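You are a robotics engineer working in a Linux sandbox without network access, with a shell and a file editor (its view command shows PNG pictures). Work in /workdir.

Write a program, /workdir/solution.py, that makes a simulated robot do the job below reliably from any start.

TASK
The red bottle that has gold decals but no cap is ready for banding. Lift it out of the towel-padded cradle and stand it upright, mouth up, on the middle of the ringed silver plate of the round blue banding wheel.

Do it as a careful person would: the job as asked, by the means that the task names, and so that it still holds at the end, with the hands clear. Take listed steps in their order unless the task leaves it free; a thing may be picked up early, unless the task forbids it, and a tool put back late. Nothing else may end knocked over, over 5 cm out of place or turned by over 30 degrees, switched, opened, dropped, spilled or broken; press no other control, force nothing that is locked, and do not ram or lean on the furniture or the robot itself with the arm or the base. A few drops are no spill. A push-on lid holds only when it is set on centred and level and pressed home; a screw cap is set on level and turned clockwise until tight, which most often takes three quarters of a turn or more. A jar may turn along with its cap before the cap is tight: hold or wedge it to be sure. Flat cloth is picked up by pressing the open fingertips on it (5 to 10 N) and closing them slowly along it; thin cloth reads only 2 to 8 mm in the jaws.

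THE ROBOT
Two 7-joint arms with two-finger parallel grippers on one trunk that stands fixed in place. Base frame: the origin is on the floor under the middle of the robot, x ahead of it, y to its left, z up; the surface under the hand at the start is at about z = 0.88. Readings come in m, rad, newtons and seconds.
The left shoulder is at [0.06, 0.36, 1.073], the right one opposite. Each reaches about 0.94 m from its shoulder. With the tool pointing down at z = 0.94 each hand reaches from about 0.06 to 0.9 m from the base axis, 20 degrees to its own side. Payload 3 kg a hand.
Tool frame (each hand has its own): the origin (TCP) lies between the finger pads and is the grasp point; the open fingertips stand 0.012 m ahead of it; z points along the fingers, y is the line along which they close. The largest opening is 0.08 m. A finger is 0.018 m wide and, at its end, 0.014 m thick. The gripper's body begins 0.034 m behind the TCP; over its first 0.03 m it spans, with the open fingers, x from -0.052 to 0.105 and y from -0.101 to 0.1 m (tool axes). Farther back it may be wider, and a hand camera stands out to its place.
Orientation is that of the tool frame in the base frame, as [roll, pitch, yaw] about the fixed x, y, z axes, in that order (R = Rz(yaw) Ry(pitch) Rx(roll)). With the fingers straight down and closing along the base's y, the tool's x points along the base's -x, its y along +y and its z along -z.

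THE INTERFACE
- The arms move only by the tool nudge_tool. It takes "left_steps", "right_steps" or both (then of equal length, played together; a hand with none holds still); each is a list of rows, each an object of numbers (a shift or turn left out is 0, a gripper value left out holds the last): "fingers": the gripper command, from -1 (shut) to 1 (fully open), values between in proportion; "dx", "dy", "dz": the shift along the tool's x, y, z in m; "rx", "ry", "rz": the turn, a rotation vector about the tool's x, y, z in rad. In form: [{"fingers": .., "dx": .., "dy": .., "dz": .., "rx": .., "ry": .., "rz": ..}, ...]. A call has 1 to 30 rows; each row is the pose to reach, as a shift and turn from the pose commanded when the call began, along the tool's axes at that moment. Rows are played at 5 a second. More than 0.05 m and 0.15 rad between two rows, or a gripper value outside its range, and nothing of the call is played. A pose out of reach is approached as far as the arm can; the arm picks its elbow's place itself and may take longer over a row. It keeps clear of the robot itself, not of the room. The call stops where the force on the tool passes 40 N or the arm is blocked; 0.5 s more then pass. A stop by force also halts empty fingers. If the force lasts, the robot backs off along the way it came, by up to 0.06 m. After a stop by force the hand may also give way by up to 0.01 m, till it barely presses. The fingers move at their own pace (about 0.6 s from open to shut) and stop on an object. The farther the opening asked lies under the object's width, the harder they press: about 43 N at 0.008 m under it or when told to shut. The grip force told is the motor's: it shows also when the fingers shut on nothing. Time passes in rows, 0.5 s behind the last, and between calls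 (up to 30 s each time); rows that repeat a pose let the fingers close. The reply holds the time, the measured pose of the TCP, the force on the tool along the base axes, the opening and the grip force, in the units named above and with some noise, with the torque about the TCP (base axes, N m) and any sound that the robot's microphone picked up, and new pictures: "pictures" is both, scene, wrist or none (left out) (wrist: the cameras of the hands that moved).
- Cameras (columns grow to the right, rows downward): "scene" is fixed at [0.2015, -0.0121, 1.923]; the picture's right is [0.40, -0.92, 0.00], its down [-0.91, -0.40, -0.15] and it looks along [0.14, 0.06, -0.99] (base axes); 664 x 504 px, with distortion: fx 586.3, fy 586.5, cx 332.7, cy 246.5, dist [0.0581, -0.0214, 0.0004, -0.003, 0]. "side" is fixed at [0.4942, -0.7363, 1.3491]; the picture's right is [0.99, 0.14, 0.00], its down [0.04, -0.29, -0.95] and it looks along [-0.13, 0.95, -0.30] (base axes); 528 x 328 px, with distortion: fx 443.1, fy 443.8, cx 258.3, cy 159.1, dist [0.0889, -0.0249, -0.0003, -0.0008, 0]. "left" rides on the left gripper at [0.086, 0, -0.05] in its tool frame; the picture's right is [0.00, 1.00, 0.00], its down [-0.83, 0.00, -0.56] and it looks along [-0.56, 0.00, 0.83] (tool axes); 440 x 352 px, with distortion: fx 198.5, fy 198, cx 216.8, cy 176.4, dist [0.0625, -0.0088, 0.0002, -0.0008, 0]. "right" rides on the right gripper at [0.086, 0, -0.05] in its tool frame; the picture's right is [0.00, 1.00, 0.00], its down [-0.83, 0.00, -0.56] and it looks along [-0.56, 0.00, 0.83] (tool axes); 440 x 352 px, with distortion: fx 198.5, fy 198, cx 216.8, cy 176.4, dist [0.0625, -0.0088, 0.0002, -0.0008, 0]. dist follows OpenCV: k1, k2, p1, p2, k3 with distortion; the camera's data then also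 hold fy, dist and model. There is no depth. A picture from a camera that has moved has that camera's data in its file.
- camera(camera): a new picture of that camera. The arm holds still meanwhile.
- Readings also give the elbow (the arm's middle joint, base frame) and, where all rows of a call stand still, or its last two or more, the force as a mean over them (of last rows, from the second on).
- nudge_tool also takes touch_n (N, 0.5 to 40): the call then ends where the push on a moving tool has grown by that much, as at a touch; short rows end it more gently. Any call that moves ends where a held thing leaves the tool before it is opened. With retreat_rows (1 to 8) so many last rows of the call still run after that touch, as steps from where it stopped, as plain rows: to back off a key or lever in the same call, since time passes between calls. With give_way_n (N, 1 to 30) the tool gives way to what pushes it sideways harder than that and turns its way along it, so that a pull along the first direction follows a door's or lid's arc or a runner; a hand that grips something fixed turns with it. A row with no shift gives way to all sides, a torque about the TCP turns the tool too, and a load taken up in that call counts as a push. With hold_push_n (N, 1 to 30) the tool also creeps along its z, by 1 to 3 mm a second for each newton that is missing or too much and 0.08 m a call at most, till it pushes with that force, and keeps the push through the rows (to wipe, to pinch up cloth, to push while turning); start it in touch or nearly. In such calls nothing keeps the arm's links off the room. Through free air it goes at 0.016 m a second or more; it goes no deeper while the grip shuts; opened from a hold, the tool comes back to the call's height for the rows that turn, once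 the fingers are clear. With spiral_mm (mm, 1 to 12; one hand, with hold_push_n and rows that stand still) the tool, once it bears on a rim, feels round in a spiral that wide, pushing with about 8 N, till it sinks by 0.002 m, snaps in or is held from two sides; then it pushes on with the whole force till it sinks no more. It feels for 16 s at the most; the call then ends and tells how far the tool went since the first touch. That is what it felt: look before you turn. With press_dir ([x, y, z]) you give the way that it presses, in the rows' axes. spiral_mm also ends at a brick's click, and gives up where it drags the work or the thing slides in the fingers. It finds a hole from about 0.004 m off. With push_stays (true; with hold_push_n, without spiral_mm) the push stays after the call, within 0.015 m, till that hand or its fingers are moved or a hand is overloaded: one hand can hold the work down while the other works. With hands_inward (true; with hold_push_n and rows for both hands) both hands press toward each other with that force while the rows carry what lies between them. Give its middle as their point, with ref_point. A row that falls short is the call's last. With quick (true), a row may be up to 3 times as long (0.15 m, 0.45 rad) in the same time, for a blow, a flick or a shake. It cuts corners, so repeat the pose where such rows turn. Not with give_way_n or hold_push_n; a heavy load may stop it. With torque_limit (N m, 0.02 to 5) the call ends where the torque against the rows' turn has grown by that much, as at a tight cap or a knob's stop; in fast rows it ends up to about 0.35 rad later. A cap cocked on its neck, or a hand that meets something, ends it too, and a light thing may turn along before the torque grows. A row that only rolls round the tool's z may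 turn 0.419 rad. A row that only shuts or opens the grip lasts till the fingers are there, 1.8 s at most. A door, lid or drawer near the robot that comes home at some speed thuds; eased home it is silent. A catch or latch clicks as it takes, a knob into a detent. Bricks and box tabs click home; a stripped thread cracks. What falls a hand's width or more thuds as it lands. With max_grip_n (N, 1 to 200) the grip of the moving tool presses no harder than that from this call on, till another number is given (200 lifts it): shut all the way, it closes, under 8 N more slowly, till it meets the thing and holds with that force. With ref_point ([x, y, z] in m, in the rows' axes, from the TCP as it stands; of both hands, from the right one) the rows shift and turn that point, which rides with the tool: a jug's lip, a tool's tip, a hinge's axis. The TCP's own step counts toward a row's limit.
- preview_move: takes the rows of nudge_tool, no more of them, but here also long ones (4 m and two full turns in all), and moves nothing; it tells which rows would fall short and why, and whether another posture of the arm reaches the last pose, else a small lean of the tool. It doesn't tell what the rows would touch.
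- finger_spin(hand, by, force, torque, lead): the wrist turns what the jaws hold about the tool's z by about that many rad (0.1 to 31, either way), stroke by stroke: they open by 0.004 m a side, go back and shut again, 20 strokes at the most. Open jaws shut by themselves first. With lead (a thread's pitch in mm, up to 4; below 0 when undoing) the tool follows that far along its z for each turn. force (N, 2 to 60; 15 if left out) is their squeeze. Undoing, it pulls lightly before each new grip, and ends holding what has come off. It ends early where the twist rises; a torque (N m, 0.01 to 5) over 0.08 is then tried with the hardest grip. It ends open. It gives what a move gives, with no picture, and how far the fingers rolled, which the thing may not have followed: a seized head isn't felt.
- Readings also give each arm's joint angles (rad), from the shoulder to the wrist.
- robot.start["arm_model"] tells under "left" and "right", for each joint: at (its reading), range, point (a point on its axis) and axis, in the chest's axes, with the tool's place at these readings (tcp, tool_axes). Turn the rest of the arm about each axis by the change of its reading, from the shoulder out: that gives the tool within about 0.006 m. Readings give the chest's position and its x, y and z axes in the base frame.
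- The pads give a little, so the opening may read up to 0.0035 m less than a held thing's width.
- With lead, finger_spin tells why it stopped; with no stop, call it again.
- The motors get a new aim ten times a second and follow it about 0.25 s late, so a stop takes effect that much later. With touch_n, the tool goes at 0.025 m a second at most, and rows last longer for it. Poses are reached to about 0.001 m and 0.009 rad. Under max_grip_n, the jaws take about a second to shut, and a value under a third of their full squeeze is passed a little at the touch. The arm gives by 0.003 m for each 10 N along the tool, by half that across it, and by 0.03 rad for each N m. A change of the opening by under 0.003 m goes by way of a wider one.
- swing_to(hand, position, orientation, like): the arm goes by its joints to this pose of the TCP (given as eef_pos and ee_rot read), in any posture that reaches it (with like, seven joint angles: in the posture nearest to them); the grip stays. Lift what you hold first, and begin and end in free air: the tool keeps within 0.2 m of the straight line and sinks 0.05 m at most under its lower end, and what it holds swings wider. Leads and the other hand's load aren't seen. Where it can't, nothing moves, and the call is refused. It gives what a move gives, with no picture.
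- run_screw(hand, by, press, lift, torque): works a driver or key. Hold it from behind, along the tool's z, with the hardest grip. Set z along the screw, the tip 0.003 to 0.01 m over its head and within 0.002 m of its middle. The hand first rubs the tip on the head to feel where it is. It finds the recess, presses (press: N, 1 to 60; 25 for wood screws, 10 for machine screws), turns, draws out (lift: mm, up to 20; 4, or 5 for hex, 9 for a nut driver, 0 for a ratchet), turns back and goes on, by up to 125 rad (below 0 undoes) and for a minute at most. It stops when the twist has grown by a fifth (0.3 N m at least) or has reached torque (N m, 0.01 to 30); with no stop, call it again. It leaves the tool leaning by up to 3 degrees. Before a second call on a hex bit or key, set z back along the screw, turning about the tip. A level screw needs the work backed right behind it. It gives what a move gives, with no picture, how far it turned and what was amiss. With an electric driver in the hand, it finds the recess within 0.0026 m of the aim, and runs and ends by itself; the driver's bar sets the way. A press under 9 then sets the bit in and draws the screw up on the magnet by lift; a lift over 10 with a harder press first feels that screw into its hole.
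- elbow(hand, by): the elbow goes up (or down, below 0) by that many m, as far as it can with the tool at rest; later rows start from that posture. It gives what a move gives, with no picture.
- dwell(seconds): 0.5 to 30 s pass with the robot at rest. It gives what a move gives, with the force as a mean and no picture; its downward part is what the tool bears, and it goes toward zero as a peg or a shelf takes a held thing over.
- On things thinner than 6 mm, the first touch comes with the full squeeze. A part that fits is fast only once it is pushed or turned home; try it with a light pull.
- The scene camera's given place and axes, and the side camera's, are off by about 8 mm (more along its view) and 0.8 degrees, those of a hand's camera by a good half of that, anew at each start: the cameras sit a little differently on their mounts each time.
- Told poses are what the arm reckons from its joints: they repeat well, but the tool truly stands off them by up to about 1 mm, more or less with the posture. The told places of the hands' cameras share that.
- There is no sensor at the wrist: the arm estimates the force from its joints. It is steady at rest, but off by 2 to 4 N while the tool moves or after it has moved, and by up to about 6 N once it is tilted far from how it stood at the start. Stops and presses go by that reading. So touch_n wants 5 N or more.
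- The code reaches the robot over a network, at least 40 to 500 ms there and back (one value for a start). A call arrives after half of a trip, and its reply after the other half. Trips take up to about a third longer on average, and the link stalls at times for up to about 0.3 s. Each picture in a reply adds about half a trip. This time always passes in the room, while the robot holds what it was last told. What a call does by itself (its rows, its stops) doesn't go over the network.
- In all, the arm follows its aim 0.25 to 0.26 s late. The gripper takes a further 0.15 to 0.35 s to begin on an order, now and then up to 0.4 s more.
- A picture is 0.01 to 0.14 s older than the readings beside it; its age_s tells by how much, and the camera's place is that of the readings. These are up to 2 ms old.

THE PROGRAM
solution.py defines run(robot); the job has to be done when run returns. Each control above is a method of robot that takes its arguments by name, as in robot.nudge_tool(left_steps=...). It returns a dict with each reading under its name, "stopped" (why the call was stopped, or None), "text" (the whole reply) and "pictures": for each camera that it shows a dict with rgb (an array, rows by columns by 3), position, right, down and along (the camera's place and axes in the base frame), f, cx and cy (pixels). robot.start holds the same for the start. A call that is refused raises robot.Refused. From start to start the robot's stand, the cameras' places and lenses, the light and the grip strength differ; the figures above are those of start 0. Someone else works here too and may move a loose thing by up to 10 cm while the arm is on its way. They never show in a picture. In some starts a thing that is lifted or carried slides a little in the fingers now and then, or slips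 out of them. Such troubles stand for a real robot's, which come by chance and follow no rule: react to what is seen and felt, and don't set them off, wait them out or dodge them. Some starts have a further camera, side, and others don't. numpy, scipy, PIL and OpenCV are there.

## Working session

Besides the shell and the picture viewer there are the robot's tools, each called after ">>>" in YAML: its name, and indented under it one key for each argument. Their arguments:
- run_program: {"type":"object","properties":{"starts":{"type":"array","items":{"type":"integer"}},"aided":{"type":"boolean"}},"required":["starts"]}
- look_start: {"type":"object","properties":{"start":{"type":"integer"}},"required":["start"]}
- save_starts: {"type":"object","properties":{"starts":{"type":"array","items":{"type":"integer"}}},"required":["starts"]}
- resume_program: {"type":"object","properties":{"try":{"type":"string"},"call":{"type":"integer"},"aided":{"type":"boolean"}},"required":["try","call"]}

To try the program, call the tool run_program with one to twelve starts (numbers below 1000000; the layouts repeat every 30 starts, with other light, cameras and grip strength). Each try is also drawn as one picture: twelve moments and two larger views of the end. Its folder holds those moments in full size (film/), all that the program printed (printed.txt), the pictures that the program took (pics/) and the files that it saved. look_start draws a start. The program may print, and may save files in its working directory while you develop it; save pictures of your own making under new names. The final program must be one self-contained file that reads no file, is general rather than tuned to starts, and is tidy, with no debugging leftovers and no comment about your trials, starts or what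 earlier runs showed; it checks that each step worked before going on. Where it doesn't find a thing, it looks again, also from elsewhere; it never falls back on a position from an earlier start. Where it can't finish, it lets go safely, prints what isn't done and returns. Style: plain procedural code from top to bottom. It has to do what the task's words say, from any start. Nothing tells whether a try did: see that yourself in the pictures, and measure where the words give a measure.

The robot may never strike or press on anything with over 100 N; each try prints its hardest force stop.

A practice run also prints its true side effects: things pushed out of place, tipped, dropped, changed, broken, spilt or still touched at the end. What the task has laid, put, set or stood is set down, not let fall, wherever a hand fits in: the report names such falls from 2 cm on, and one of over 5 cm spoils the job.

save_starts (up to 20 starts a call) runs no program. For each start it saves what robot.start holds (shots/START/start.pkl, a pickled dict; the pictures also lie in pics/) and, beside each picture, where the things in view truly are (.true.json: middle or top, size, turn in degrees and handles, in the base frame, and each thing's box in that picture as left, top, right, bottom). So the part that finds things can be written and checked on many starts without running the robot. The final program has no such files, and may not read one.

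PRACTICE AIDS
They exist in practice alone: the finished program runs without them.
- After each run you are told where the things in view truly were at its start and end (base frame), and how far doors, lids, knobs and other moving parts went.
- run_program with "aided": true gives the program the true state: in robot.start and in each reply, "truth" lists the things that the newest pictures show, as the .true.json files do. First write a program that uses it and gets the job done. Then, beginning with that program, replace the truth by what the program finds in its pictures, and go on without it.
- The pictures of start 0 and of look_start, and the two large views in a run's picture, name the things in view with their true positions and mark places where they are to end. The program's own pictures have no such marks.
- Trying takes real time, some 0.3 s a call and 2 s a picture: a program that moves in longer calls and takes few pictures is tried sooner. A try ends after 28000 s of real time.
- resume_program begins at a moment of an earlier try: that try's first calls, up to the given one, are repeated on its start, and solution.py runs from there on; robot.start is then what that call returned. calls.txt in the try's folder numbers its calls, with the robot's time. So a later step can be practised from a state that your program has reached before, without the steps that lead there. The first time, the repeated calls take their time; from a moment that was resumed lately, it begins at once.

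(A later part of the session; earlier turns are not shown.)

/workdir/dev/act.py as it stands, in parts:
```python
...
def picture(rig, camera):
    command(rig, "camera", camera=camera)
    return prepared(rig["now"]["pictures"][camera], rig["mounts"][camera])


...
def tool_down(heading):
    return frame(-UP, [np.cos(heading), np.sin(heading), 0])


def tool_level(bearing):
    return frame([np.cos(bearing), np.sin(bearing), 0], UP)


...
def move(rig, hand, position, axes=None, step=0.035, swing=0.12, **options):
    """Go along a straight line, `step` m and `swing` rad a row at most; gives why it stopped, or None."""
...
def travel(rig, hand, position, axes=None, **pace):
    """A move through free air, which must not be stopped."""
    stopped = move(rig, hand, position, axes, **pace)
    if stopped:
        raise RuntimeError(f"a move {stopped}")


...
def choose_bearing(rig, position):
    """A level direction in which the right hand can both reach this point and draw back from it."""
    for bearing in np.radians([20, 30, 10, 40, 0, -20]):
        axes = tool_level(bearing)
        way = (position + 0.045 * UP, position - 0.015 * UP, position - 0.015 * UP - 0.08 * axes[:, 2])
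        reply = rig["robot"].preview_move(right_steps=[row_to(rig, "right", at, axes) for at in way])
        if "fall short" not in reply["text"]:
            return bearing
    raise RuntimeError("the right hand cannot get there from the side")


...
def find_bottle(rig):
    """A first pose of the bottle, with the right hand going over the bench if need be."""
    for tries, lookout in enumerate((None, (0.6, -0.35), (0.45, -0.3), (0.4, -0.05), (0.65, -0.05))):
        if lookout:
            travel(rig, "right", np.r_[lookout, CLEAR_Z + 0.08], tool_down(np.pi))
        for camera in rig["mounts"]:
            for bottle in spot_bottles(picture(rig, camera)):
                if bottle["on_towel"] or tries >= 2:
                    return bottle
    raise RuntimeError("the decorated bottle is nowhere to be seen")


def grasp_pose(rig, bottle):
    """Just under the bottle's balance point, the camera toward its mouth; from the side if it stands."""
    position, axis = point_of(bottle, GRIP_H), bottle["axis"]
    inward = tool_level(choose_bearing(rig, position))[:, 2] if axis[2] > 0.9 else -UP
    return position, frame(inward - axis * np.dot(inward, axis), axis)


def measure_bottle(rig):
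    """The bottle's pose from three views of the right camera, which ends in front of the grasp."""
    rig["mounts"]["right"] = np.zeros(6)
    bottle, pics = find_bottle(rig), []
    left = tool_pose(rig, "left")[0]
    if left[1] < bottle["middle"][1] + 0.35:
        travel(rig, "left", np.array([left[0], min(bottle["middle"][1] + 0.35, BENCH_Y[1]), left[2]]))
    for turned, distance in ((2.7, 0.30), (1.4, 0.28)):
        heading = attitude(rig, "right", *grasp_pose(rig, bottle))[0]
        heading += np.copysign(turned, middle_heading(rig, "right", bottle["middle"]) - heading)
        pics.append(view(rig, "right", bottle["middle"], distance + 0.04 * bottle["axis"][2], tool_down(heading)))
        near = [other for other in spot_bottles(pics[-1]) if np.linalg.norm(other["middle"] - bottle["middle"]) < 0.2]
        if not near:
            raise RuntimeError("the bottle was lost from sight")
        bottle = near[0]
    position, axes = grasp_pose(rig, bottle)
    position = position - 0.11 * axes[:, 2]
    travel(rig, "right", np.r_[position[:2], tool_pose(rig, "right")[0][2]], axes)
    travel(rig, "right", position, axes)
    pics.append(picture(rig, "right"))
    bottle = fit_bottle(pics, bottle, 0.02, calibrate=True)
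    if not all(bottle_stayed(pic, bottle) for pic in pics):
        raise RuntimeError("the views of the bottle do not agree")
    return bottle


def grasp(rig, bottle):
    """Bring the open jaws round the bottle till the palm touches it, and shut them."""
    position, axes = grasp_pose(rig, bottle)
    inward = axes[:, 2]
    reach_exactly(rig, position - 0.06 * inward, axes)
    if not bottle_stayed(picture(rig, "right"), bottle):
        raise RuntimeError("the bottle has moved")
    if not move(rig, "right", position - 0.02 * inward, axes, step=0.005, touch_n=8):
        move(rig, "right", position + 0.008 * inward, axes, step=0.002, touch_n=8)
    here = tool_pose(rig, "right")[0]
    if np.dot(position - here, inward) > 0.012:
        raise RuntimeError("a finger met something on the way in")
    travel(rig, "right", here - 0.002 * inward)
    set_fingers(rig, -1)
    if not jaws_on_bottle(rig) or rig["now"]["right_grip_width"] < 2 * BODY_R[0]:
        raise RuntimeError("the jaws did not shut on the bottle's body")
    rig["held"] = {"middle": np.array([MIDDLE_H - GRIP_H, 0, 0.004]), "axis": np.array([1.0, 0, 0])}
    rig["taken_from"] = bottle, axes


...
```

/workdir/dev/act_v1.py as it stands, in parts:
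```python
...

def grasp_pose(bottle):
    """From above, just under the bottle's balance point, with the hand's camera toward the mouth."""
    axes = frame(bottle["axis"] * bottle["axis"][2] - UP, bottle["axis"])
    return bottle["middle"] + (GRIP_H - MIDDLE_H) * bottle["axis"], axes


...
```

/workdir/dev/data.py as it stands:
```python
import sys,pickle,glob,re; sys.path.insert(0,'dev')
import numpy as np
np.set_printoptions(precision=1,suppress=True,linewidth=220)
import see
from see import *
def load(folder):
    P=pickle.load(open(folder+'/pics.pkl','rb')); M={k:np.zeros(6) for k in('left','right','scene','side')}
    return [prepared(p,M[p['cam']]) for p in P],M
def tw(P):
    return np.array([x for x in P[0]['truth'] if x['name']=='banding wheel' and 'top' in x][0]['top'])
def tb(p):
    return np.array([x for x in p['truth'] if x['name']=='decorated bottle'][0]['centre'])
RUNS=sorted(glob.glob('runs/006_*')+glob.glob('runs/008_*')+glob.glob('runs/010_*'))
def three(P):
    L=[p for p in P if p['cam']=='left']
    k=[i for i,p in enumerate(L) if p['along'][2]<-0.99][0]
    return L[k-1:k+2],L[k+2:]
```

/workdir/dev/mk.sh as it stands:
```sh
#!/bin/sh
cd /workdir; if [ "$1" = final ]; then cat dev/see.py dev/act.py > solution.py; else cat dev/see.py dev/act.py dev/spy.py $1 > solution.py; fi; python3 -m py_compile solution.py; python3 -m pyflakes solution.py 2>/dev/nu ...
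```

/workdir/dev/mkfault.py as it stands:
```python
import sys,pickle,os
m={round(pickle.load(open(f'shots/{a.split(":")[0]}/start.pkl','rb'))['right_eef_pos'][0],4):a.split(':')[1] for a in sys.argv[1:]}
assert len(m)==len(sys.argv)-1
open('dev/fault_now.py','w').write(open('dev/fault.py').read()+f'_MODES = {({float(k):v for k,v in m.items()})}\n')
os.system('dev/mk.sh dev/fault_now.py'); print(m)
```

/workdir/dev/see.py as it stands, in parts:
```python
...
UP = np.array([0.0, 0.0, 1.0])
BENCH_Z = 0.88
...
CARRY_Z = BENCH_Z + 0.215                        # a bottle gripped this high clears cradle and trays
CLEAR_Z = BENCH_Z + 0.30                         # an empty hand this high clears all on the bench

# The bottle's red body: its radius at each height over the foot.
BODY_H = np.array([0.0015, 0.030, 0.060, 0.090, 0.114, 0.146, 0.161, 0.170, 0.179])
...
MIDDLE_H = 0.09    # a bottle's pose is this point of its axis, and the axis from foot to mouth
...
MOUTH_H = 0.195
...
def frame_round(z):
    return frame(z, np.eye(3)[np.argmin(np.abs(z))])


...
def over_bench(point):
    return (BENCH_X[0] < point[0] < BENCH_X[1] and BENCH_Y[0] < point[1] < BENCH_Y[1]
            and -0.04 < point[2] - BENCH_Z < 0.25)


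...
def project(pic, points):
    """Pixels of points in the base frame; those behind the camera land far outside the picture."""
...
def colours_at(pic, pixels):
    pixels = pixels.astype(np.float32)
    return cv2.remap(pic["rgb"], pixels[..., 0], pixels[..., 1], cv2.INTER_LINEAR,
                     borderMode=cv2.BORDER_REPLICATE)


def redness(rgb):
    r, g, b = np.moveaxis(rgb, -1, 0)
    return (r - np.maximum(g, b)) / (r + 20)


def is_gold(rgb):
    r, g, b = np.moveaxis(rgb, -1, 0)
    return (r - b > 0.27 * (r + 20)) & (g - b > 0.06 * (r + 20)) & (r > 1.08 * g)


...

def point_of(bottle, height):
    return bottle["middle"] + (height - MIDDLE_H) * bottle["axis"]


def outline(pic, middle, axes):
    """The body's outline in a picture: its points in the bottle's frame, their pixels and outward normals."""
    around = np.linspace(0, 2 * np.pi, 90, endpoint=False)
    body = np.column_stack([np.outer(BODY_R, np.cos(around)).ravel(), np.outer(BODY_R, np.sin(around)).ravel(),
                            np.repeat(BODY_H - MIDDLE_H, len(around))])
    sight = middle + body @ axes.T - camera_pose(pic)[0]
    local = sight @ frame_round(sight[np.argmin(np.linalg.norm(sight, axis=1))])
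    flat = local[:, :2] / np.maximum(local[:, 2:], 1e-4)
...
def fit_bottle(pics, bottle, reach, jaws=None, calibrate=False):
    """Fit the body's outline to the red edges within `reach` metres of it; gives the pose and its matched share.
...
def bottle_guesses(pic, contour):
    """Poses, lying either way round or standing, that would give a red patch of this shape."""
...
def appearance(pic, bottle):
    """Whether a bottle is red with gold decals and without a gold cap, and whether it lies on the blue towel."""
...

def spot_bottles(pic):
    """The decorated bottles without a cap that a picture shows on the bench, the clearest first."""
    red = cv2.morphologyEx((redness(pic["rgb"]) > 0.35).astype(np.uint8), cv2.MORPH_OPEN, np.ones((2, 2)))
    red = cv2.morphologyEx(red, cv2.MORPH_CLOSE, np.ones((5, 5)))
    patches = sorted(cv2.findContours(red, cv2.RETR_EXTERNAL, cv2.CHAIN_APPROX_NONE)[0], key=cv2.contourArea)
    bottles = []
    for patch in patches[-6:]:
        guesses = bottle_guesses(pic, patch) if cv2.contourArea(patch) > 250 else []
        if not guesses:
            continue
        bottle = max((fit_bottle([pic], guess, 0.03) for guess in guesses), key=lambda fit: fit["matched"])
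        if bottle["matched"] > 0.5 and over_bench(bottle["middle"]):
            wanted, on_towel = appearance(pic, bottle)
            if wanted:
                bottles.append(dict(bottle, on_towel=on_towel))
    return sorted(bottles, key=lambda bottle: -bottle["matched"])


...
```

```bash
cd /workdir && sed -n '/DROP/,$p' runs/013_start32/log.txt | sed -e 's/ W\[[^]]*\]//' -e 's/ r \[[^]]*\]//' -e 's/ F \[[^]]*\]//' | cut -c1-170 | head -42; echo ......; sed -n '/## confirm/,$p' runs/013_start30/log.txt | sed -e 's/ W\[[^]]*\]//' -e 's/ r \[[^]]*\]//' -e 's/ F \[[^]]*\]//' | grep -v -E "fit_bottle|camera" | cut -c1-170 | head -48
```

```text
!!!! DROP
27 45.5 nudge r 3 p [0.4985, -0.0204, 1.0953] w 0.08 0.0  B[0.473, 0.075, 0.919] t86  heard: thud
28 46.9 nudge r 1 p [0.4985, -0.0205, 1.0951] w 0.0 33.1  B[0.448, 0.051, 0.919] t86 
## regroup
29 49.5 dwell r 0 p [0.4985, -0.0205, 1.0951] w 0.0 33.2  B[0.451, 0.053, 0.919] t86 
30 51.0 nudge r 1 p [0.4983, -0.0203, 1.0951] w 0.0798 0.1  B[0.451, 0.053, 0.919] t86 
31 53.0 nudge r 7 p [0.4792, -0.0197, 1.1629] w 0.0798 0.0  B[0.451, 0.053, 0.919] t86 
32 54.1 nudge r 2 p [0.4792, -0.0199, 1.2196] w 0.0798 0.1  B[0.451, 0.053, 0.919] t86 
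## measure_bottle
33 camera scene  B[0.451, 0.053, 0.919] t86
    spot_bottles -> [{middle=[0.4378 0.0599 0.9134] axis=[ 0.5104 -0.8523  0.1149] matched=0.7167 on_towel=False}]
34 camera side  B[0.451, 0.053, 0.919] t86
    spot_bottles -> []
35 camera right  B[0.451, 0.053, 0.919] t86
    spot_bottles -> []
36 camera left  B[0.451, 0.053, 0.919] t86
    spot_bottles -> [{middle=[0.4692 0.1469 0.9903] axis=[-0.1535  0.9613  0.2288] matched=0.65 on_towel=True}]
37 57.3 nudge l 3 p [0.5487, 0.4967, 1.2457]  B[0.451, 0.053, 0.919] t86 
38 61.6 nudge r 18 p [0.4446, 0.063, 1.1961] w 0.0798 0.1  B[0.451, 0.053, 0.919] t86 
39 camera right  B[0.451, 0.053, 0.919] t86
    spot_bottles -> [{middle=[0.4463 0.0695 0.917 ] axis=[ 0.5103 -0.8583  0.0542] matched=0.7944 on_towel=False}]
40 63.7 nudge r 5 p [0.3909, 0.021, 1.0997] w 0.0798 0.0  B[0.451, 0.053, 0.919] t86 
41 camera right  B[0.451, 0.053, 0.919] t86
    spot_bottles -> []
## regroup
42 66.7 dwell r 0 p [0.3911, 0.0208, 1.0999] w 0.0798 0.0  B[0.451, 0.053, 0.919] t86 
43 67.6 nudge r 1 p [0.3911, 0.0208, 1.0999] w 0.0798 0.1  B[0.451, 0.053, 0.919] t86 
44 69.7 nudge r 7 p [0.3908, 0.0214, 1.17] w 0.0798 0.0  B[0.451, 0.053, 0.919] t86 
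45 70.7 nudge r 2 p [0.3909, 0.0209, 1.22] w 0.0798 0.1  B[0.451, 0.053, 0.919] t86 
## measure_bottle
46 camera scene  B[0.451, 0.053, 0.919] t86
    spot_bottles -> [{middle=[0.4377 0.0598 0.9133] axis=[ 0.5094 -0.8528  0.115 ] matched=0.7389 on_towel=False}]
47 camera side  B[0.451, 0.053, 0.919] t86
    spot_bottles -> []
48 camera right  B[0.451, 0.053, 0.919] t86
    spot_bottles -> []
49 camera left  B[0.451, 0.053, 0.919] t86
    spot_bottles -> [{middle=[0.4634 0.1491 0.9792] axis=[-0.2428  0.9631  0.1166] matched=0.6944 on_towel=True}]
50 73.3 nudge l 1 p [0.548, 0.4993, 1.2453]  B[0.451, 0.053, 0.919] t86 
51 75.1 nudge r 6 p [0.4471, 0.0661, 1.1805] w 0.0798 0.0  B[0.451, 0.053, 0.919] t86 
52 camera right  B[0.451, 0.053, 0.919] t86
    spot_bottles -> [{middle=[0.4457 0.0693 0.9168] axis=[ 0.5128 -0.8574  0.044 ] matched=0.8167 on_towel=False}]
......
## confirm
    plate_stayed -> True
## regroup
43 64.6 dwell r 0 p [0.3619, 0.1874, 1.0286] w 0.08 0.0  B[0.47, 0.228, 1.045] t0 
44 65.4 nudge r 1 p [0.3619, 0.1874, 1.0286] w 0.08 0.1  B[0.47, 0.228, 1.045] t0 
45 67.4 nudge r 7 p [0.2965, 0.1638, 1.0288] w 0.08 0.0  B[0.47, 0.228, 1.045] t0 
46 69.2 nudge r 6 p [0.2963, 0.1641, 1.2205] w 0.08 0.0  B[0.47, 0.228, 1.045] t0 
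## measure_bottle
    spot_bottles -> [{middle=[0.46   0.2026 1.0625] axis=[ 0.6996  0.6322 -0.3331] matched=0.5222 on_towel=False}]
    spot_bottles -> [{middle=[0.4626 0.2129 1.0241] axis=[0.0044 0.0027 1.    ] matched=0.8444 on_towel=False}]
    spot_bottles -> [{middle=[0.4846 0.2302 1.0321] axis=[ 0.0109 -0.0056  0.9999] matched=0.7111 on_towel=False}]
    spot_bottles -> [{middle=[0.4698 0.2233 1.0309] axis=[-0.0006 -0.029   0.9996] matched=0.8278 on_towel=False}]
51 75.0 nudge r 20 p [0.4367, -0.0748, 1.2392] w 0.08 0.0  B[0.47, 0.228, 1.045] t0 
52 79.6 nudge r 20 p [0.5801, -0.3141, 1.2584] w 0.08 0.1  B[0.47, 0.228, 1.045] t0 
53 80.8 nudge r 3 p [0.5995, -0.3499, 1.2598] w 0.08 0.0  B[0.47, 0.228, 1.045] t0 
    spot_bottles -> [{middle=[0.4597 0.2    1.0533] axis=[ 0.7104  0.6836 -0.1675] matched=0.5167 on_towel=False}]
    spot_bottles -> [{middle=[0.4625 0.213  1.0241] axis=[0.0048 0.0032 1.    ] matched=0.85 on_towel=False}]
    spot_bottles -> []
    spot_bottles -> [{middle=[0.4698 0.2227 1.0305] axis=[ 0.0002 -0.0353  0.9994] matched=0.8222 on_towel=False}]
58 83.7 nudge r 5 p [0.4497, -0.3004, 1.2596] w 0.08 0.0  B[0.47, 0.228, 1.045] t0 
    spot_bottles -> []
    spot_bottles -> [{middle=[0.4627 0.2127 1.0239] axis=[ 0.006  -0.0006  1.    ] matched=0.8556 on_towel=False}]
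61 86.0 nudge l 5 p [0.449, 0.5629, 1.2484]  B[0.47, 0.228, 1.045] t0 
62 preview_move right hand would fall short: row 1, 2, 3 (row 1: the arm would meet the robot's body; short by 0.094 m and 0.489 rad; another posture of the arm reach
63 preview_move right hand would fall short: row 1, 2, 3 (row 1: the arm would meet the robot's body; short by 0.092 m and 0.454 rad; another posture of the arm reach
64 preview_move right hand would fall short: row 1, 2, 3 (row 1: the arm would meet the robot's body; short by 0.095 m and 0.524 rad; another posture of the arm reach
65 preview_move right hand would fall short: row 1, 2, 3 (row 1: joint 5 at its end (1 is at the shoulder); short by 0.08 m and 0.384 rad; another posture of the arm 
66 preview_move right hand would fall short: row 1, 2, 3 (row 1: joint 5, 6 at its end (1 is at the shoulder); short by 0.023 m and 0.122 rad; another posture of the 
67 preview_move every row is in reach
68 90.1 nudge r 15 p [0.3582, 0.203, 1.2539] w 0.08 0.0  B[0.47, 0.228, 1.045] t0 
    spot_bottles -> [{middle=[0.4683 0.2291 1.0224] axis=[ 0.0185 -0.001   0.9998] matched=0.7667 on_towel=False}]
70 preview_move right hand would fall short: row 3 (row 3: the arm would meet the robot's body; short by 0.019 m and 0.0 rad; another posture of the arm reaches the l
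71 preview_move right hand would fall short: row 1, 2, 3 (row 1: the arm would meet the robot's body; short by 0.035 m and 0.436 rad; another posture of the arm reach
72 preview_move right hand would fall short: row 2, 3 (row 2: joint 5, 6 at its end (1 is at the shoulder); short by 0.01 m and 0.0 rad; another posture of the arm re
73 preview_move right hand would fall short: row 1, 2, 3 (row 1: joint 5 at its end (1 is at the shoulder); short by 0.037 m and 0.436 rad; another posture of the arm
74 preview_move right hand would fall short: row 1 (row 1: the arm is stretched; short by 0.187 m and 2.531 rad; another posture of the arm reaches the last pose)
75 preview_move right hand would fall short: row 1, 2, 3 (row 1: the arm is stretched; short by 0.191 m and 2.391 rad; another posture of the arm reaches the last pos
## regroup
76 93.3 dwell r 0 p [0.3584, 0.2033, 1.2529] w 0.08 0.1  B[0.47, 0.228, 1.045] t0 
77 94.1 nudge r 1 p [0.3584, 0.2033, 1.2529] w 0.08 0.0  B[0.47, 0.228, 1.045] t0 
## measure_bottle
    spot_bottles -> []
    spot_bottles -> [{middle=[0.4624 0.2133 1.0243] axis=[0.0048 0.0028 1.    ] matched=0.8556 on_towel=False}]
    spot_bottles -> [{middle=[0.4685 0.2286 1.0224] axis=[0.0212 0.0024 0.9998] matched=0.75 on_towel=False}]
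    spot_bottles -> [{middle=[0.47   0.2168 1.0288] axis=[-0.0021 -0.0629  0.998 ] matched=0.8333 on_towel=False}]
82 99.6 nudge r 18 p [0.5974, -0.3512, 1.2602] w 0.08 0.0  B[0.47, 0.228, 1.045] t0 
    spot_bottles -> [{middle=[0.4599 0.2006 1.0512] axis=[ 0.7161  0.6829 -0.1447] matched=0.5111 on_towel=False}]
    spot_bottles -> [{middle=[0.4625 0.2131 1.0242] axis=[0.0055 0.0012 1.    ] matched=0.85 on_towel=False}]
```

View /workdir/runs/013_start32/film.png

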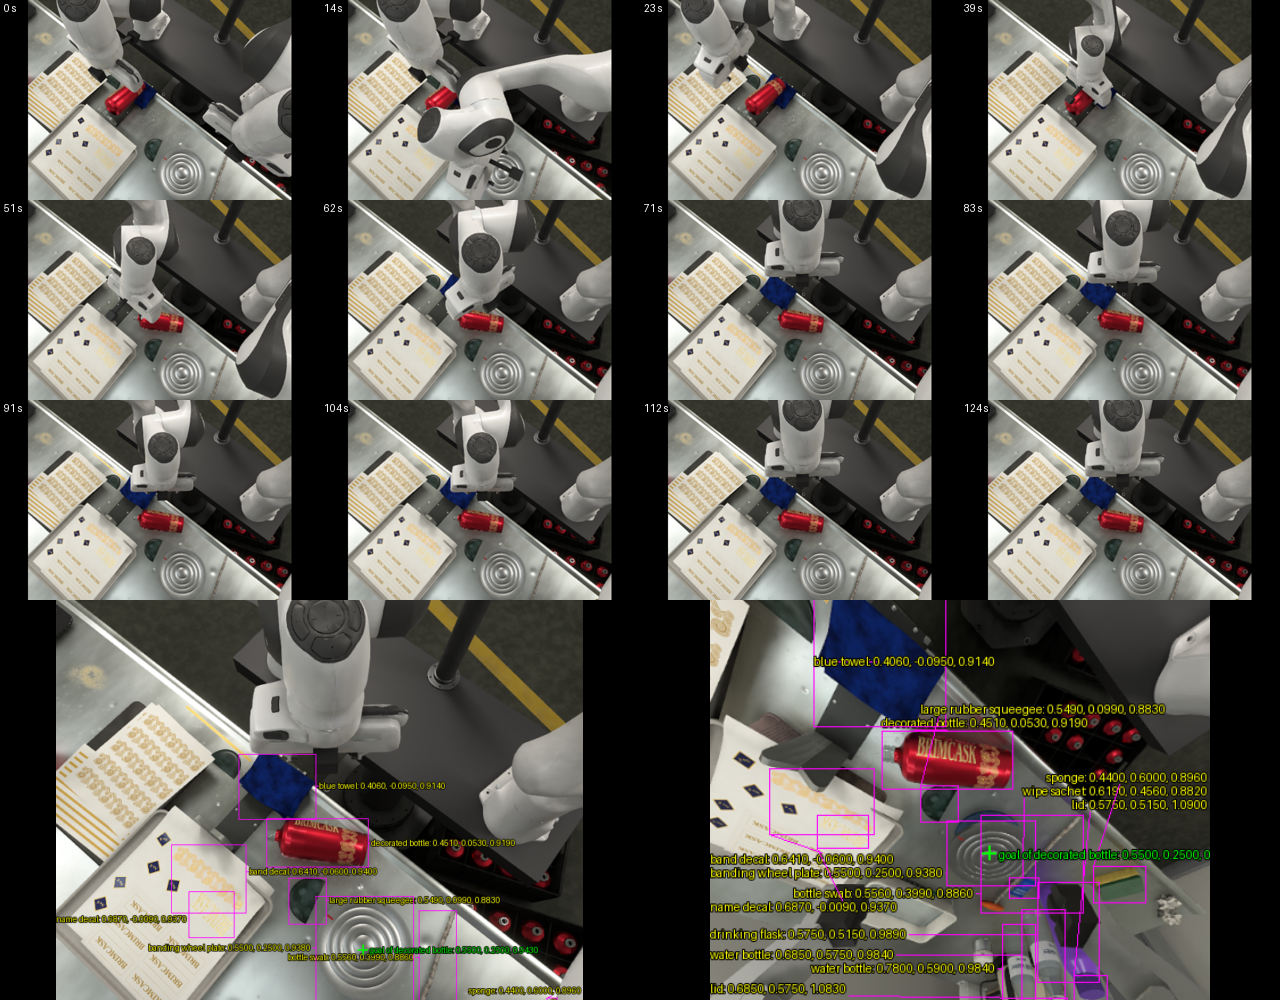

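```bash
cd /workdir && cat > dev/t24.py <<'E'
from data import *
np.set_printoptions(precision=3)
def explain(pic):
    red = cv2.morphologyEx((redness(pic["rgb"]) > 0.35).astype(np.uint8), cv2.MORPH_OPEN, np.ones((2, 2)))
    red = cv2.morphologyEx(red, cv2.MORPH_CLOSE, np.ones((5, 5)))
    patches = sorted(cv2.findContours(red, cv2.RETR_EXTERNAL, cv2.CHAIN_APPROX_NONE)[0], key=cv2.contourArea)
    for patch in patches[-2:]:
        print(' area',cv2.contourArea(patch))
        for g in bottle_guesses(pic,patch):
            b=fit_bottle([pic],g,0.03)
            axes = frame_round(b["axis"])
            mouth = point_of(b, MOUTH_H) + 0.007 * (np.indices((3, 3, 3)).reshape(3, -1).T - 1)
            print('   ',g['middle'],g['axis'],'->',b['middle'],b['axis'],'%.2f'%b['matched'],appearance(pic,b),'goldmouth %.2f'%is_gold(colours_at(pic, project(pic, mouth)[None])).mean())
if __name__=='__main__':
    P,M=load(sys.argv[1]); ims=[]
    for n in map(int,sys.argv[2:]):
        p=[p for p in P if p['n']==n][0]; print(n,p['cam']); explain(p); ims.append(cv2.resize(np.clip(p['rgb'],0,255).astype(np.uint8),(440,352)))
    cv2.imwrite('dev/o.png',np.hstack(ims)[...,::-1])
E
python3 dev/t24.py runs/013_start32 41 36 34; sed -n '/^82 /,$p' runs/013_start30/log.txt | sed -e 's/ W\[[^]]*\]//' -e 's/ r \[[^]]*\]//' | grep -v -E "fit_bottle|camera|spot_b" | cut -c1-130 | head -32
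```

```text
41 right
 area 467.5
 area 8248.0
    [0.402 0.028 0.984] [0. 0. 1.] -> [0.399 0.022 0.945] [-0.136 -0.037  0.99 ] 0.18 (True, np.True_) goldmouth 0.19
    [0.39  0.041 0.982] [ 0.65  -0.745  0.148] -> [0.399 0.053 0.97 ] [ 0.525 -0.847  0.077] 0.33 (True, np.True_) goldmouth 0.00
    [0.415 0.013 0.982] [-0.65   0.745  0.148] -> [0.419 0.016 0.978] [-0.572  0.815 -0.092] 0.28 (True, np.True_) goldmouth 0.00
36 left
 area 1895.0
    [0.479 0.159 0.989] [0. 0. 1.] -> [0.471 0.128 0.952] [0.324 0.162 0.932] 0.32 (True, np.True_) goldmouth 0.00
    [0.475 0.167 0.987] [ 0.447 -0.882  0.148] -> [0.472 0.189 1.001] [ 0.391 -0.92  -0.009] 0.37 (True, np.True_) goldmouth 0.00
    [0.477 0.164 0.99 ] [-0.447  0.882  0.148] -> [0.476 0.15  0.989] [-0.158  0.96   0.23 ] 0.68 (True, np.True_) goldmouth 0.00
 area 2600.5
    [0.324 0.483 0.907] [0. 0. 1.] -> [0.308 0.491 0.884] [0.296 0.267 0.917] 0.44 (np.False_, np.False_) goldmouth 0.00
    [0.315 0.498 0.904] [ 0.497 -0.855  0.148] -> [0.318 0.507 0.917] [ 0.273 -0.947  0.17 ] 0.26 (np.False_, np.False_) goldmouth 0.00
    [0.335 0.464 0.903] [-0.497  0.855  0.148] -> [0.317 0.465 0.882] [-0.347  0.932  0.107] 0.17 (np.False_, np.False_) goldmouth 0.00
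34 side
 area 821.0
    [0.926 0.561 1.148] [0. 0. 1.] -> [0.929 0.577 1.123] [-0.021 -0.049  0.999] 0.31 (True, np.False_) goldmouth 0.00
    [0.921 0.551 1.15 ] [-0.531 -0.834  0.148] -> [0.92  0.572 1.142] [-0.432 -0.823  0.369] 0.48 (True, np.False_) goldmouth 0.04
    [0.932 0.57  1.15 ] [0.531 0.834 0.148] -> [0.9   0.533 1.162] [0.548 0.773 0.319] 0.68 (True, np.False_) goldmouth 0.00
 area 4046.5
    [ 0.397 -0.053  0.968] [0. 0. 1.] -> [ 0.378 -0.042  0.925] [-0.07   0.057  0.996] 0.21 (True, np.True_) goldmouth 0.00
    [ 0.386 -0.044  0.966] [ 0.759 -0.633  0.148] -> [ 0.377 -0.042  0.976] [ 0.763 -0.643 -0.061] 0.32 (True, np.True_) goldmouth 0.00
    [ 0.411 -0.065  0.965] [-0.759  0.633  0.148] -> [ 0.411 -0.057  0.97 ] [-0.725  0.689 -0.013] 0.32 (True, np.True_) goldmouth 0.00
82 99.6 nudge r 18 p [0.5974, -0.3512, 1.2602] F [0.2, 1.4, 2.0] w 0.08 0.0  B[0.47, 0.228, 1.045] t0 
87 102.7 nudge r 5 p [0.4503, -0.2996, 1.2581] F [-1.2, 2.1, 0.1] w 0.08 0.0  B[0.47, 0.228, 1.045] t0 
90 preview_move right hand would fall short: row 1, 2, 3 (row 1: the arm would meet the robot's body; short by 0.093 m and 0.489 r
91 preview_move right hand would fall short: row 1, 2, 3 (row 1: the arm would meet the robot's body; short by 0.09 m and 0.454 ra
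92 preview_move right hand would fall short: row 1, 2, 3 (row 1: the arm would meet the robot's body; short by 0.093 m and 0.506 r
93 preview_move right hand would fall short: row 1, 2, 3 (row 1: joint 5 at its end (1 is at the shoulder); short by 0.073 m and 0
94 preview_move every row is in reach
95 107.3 nudge r 14 p [0.3653, 0.1672, 1.2561] F [0.4, -0.9, -0.2] w 0.08 0.0  B[0.47, 0.228, 1.045] t0 
97 preview_move every row is in reach
98 111.0 nudge r 14 p [0.5165, 0.1473, 1.2351] F [0.2, 0.2, 1.5] w 0.08 0.0  B[0.47, 0.228, 1.045] t0 
100 preview_move every row is in reach
101 115.9 nudge r 20 p [0.4022, 0.1783, 1.2346] F [-1.5, -1.5, 1.8] w 0.08 0.0  B[0.47, 0.228, 1.045] t0 
102 117.7 nudge r 6 p [0.366, 0.1866, 1.2352] F [0.9, -0.4, 0.6] w 0.08 0.0  B[0.47, 0.228, 1.045] t0 
103 119.7 nudge r 7 p [0.3686, 0.1875, 1.0143] F [-0.8, 0.7, 1.7] w 0.08 0.1  B[0.47, 0.228, 1.045] t0 
    measure_bottle -> {middle=[0.4706 0.2274 1.034 ] axis=[0.0002 0.0008 1.    ] matched=0.668}
    mounts {'right': [-2.6, 4.1, -6.0, -10.8, 2.6, -0.6], 'left': [-0.1, -1.8, -0.4, 3.9, -2.2, -0.0]}
## grasp
105 preview_move every row is in reach
106 121.1 nudge r 2 p [0.4139, 0.2067, 1.0227] F [-0.7, 1.1, 1.1] w 0.08 0.0  B[0.47, 0.228, 1.045] t0 
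107 121.8 nudge r 1 p [0.4144, 0.207, 1.0249] F [0.5, 0.5, 1.1] w 0.08 0.1  B[0.47, 0.228, 1.045] t0 
109 124.2 nudge r 8 p [0.4523, 0.2206, 1.0245] F [1.1, 0.0, 0.5] w 0.08 0.1  B[0.47, 0.228, 1.045] t0 
110 127.6 nudge r 14 p [0.4779, 0.2299, 1.0244] F [-2.2, -0.8, 0.3] w 0.08 0.2  B[0.481, 0.233, 1.045] t0 
111 128.4 nudge r 1 p [0.4758, 0.2299, 1.0244] F [-1.8, 0.2, -0.4] w 0.08 0.0  B[0.48, 0.232, 1.045] t0 
112 129.9 nudge r 1 p [0.4758, 0.2293, 1.0243] F [0.0, 0.5, 0.9] w 0.076 20.3  B[0.481, 0.231, 1.045] t0 
## hold_upright_beside
113 131.7 nudge r 6 p [0.4765, 0.2301, 1.0943] F [-0.3, -0.5, -5.1] w 0.076 19.9  B[0.481, 0.232, 1.115] t0 
114 135.2 nudge r 14 p [0.3997, -0.0201, 1.0957] F [0.3, 1.6, -3.6] w 0.076 20.0  B[0.405, -0.02, 1.117] t1 
115 135.9 nudge r 1 p [0.3991, -0.0187, 1.0947] F [0.2, 0.2, -2.8] w 0.076 19.5  B[0.404, -0.019, 1.116] t0 
116 137.5 nudge l 5 p [0.4494, 0.4066, 1.2487]  B[0.404, -0.019, 1.116] t0 
    plate_stayed -> True
## set_down
118 preview_move every row is in reach
```

View /workdir/dev/o.png

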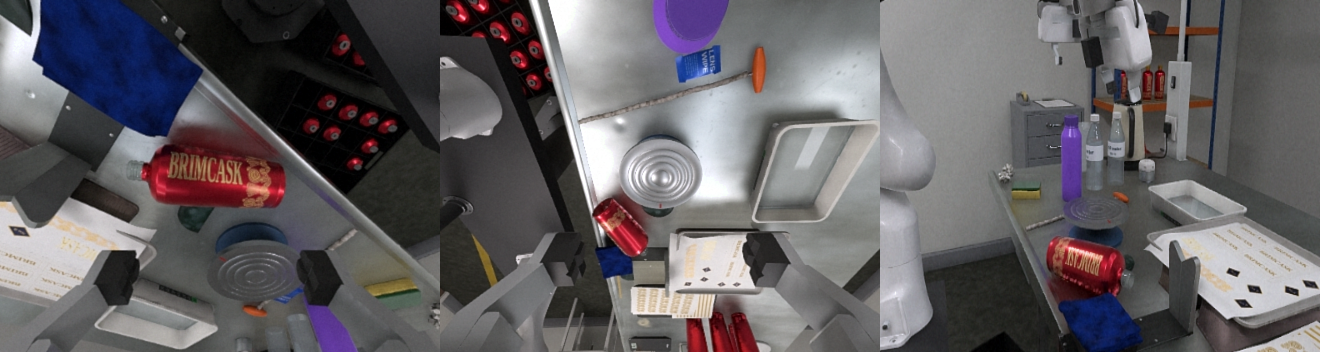

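```bash
cd /workdir && python3 - <<'E'
s=open('dev/see.py').read()
def reps(old,new):
    global s
    assert s.count(old)==1,old
    s=s.replace(old,new)
reps("point[2] - BENCH_Z < 0.25","point[2] - BENCH_Z < 0.2")
reps('''def spot_bottles(pic):
    """The decorated bottles without a cap that a picture shows on the bench, the clearest first."""
''','''def spot_bottles(pic, hints=()):
    """The decorated bottles without a cap that a picture shows on the bench; `hints` are further poses to try."""
''')
reps('''    for patch in patches[-6:]:
        guesses = bottle_guesses(pic, patch) if cv2.contourArea(patch) > 250 else []
        if not guesses:
            continue
        bottle = max((fit_bottle([pic], guess, 0.03) for guess in guesses), key=lambda fit: fit["matched"])
''','''    groups = [bottle_guesses(pic, patch) for patch in patches[-6:] if cv2.contourArea(patch) > 250]
    for guesses in filter(None, groups + [hints]):
        bottle = clearest([fit_bottle([pic], guess, 0.03) for guess in guesses])
''')
reps('''    return sorted(bottles, key=lambda bottle: -bottle["matched"])
''','''    return bottles
''')
reps('''def point_of(bottle, height):
    return bottle["middle"] + (height - MIDDLE_H) * bottle["axis"]
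''','''def point_of(bottle, height):
    return bottle["middle"] + (height - MIDDLE_H) * bottle["axis"]


def is_standing(bottle):
    return bottle["axis"][2] > 0.9


def clearest(bottles):
    return max(bottles, key=lambda bottle: bottle["matched"])
''')
open('dev/see.py','w').write(s)
a=open('dev/act.py').read()
def rep(old,new):
    global a
    assert a.count(old)==1,old
    a=a.replace(old,new)
rep('''    """A first pose of the bottle, with the right hand going over the bench if need be."""
    for tries, lookout in enumerate((None, (0.6, -0.35), (0.45, -0.3), (0.4, -0.05), (0.65, -0.05))):
        if lookout:
            travel(rig, "right", np.r_[lookout, CLEAR_Z + 0.08], tool_down(np.pi))
        for camera in rig["mounts"]:
            for bottle in spot_bottles(picture(rig, camera)):
                if bottle["on_towel"] or tries >= 2:
                    return bottle
''','''    """A first pose of the bottle, with the right hand going over the bench if need be."""
    for looks, lookout in enumerate((None, (0.6, -0.35), (0.45, -0.3), (0.4, -0.05), (0.65, -0.05))):
        if lookout:
            travel(rig, "right", np.r_[lookout, CLEAR_Z + 0.08], tool_down(np.pi))
        bottles = [bottle for camera in rig["mounts"] for bottle in spot_bottles(picture(rig, camera))]
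        if rig["taken_from"] is None and looks < 2:
            bottles = [bottle for bottle in bottles if bottle["on_towel"]]
        if bottles:
            return clearest(bottles)
''')
rep('''def grasp_pose(rig, bottle):''','''def grasp_pose(bottle):''')
rep('''    inward = tool_level(choose_bearing(rig, position))[:, 2] if axis[2] > 0.9 else -UP
''','''    inward = tool_level(BEARINGS[0])[:, 2] if is_standing(bottle) else -UP
''')
a=a.replace("grasp_pose(rig, bottle)","grasp_pose(bottle)")
rep('''    for bearing in np.radians([20, 30, 10, 40, 0, -20]):''','''    for bearing in BEARINGS:''')
rep('''        near = [other for other in spot_bottles(pics[-1]) if np.linalg.norm(other["middle"] - bottle["middle"]) < 0.2]
        if not near:
            raise RuntimeError("the bottle was lost from sight")
        bottle = near[0]
''','''        near = [other for other in spot_bottles(pics[-1], [bottle])
                if np.linalg.norm(other["middle"] - bottle["middle"]) < 0.2]
        if not near:
            raise RuntimeError("the bottle was lost from sight")
        bottle = clearest(near)
''')
rep('''    """Bring the open jaws round the bottle till the palm touches it, and shut them."""''',
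    '''    """Bring the open jaws round the bottle and shut them. The palm feels for it, unless it stands and would slide."""''')
rep('''        move(rig, "right", position + 0.008 * inward, axes, step=0.002, touch_n=8)
''','''        move(rig, "right", position + (-0.004 if is_standing(bottle) else 0.008) * inward, axes, step=0.002, touch_n=8)
''')
open('dev/act.py','w').write(a)
s=open('dev/see.py').read()
reps('''CLEAR_Z = BENCH_Z + 0.30                         # an empty hand this high clears all on the bench
''','''CLEAR_Z = BENCH_Z + 0.30                         # an empty hand this high clears all on the bench
BEARINGS = np.radians([20, 30, 10, 40, 0, -20])  # headings for the level right hand, the easiest first
''')
open('dev/see.py','w').write(s)
E
python3 dev/mkfault.py 32:flat 36:off 37:upright 38:hover 39:moved- 30:top
```

```text
836 solution.py
{0.4785: 'flat', 0.579: 'off', 0.5431: 'upright', 0.6261: 'hover', 0.4749: 'moved-', 0.6005: 'top'}
```

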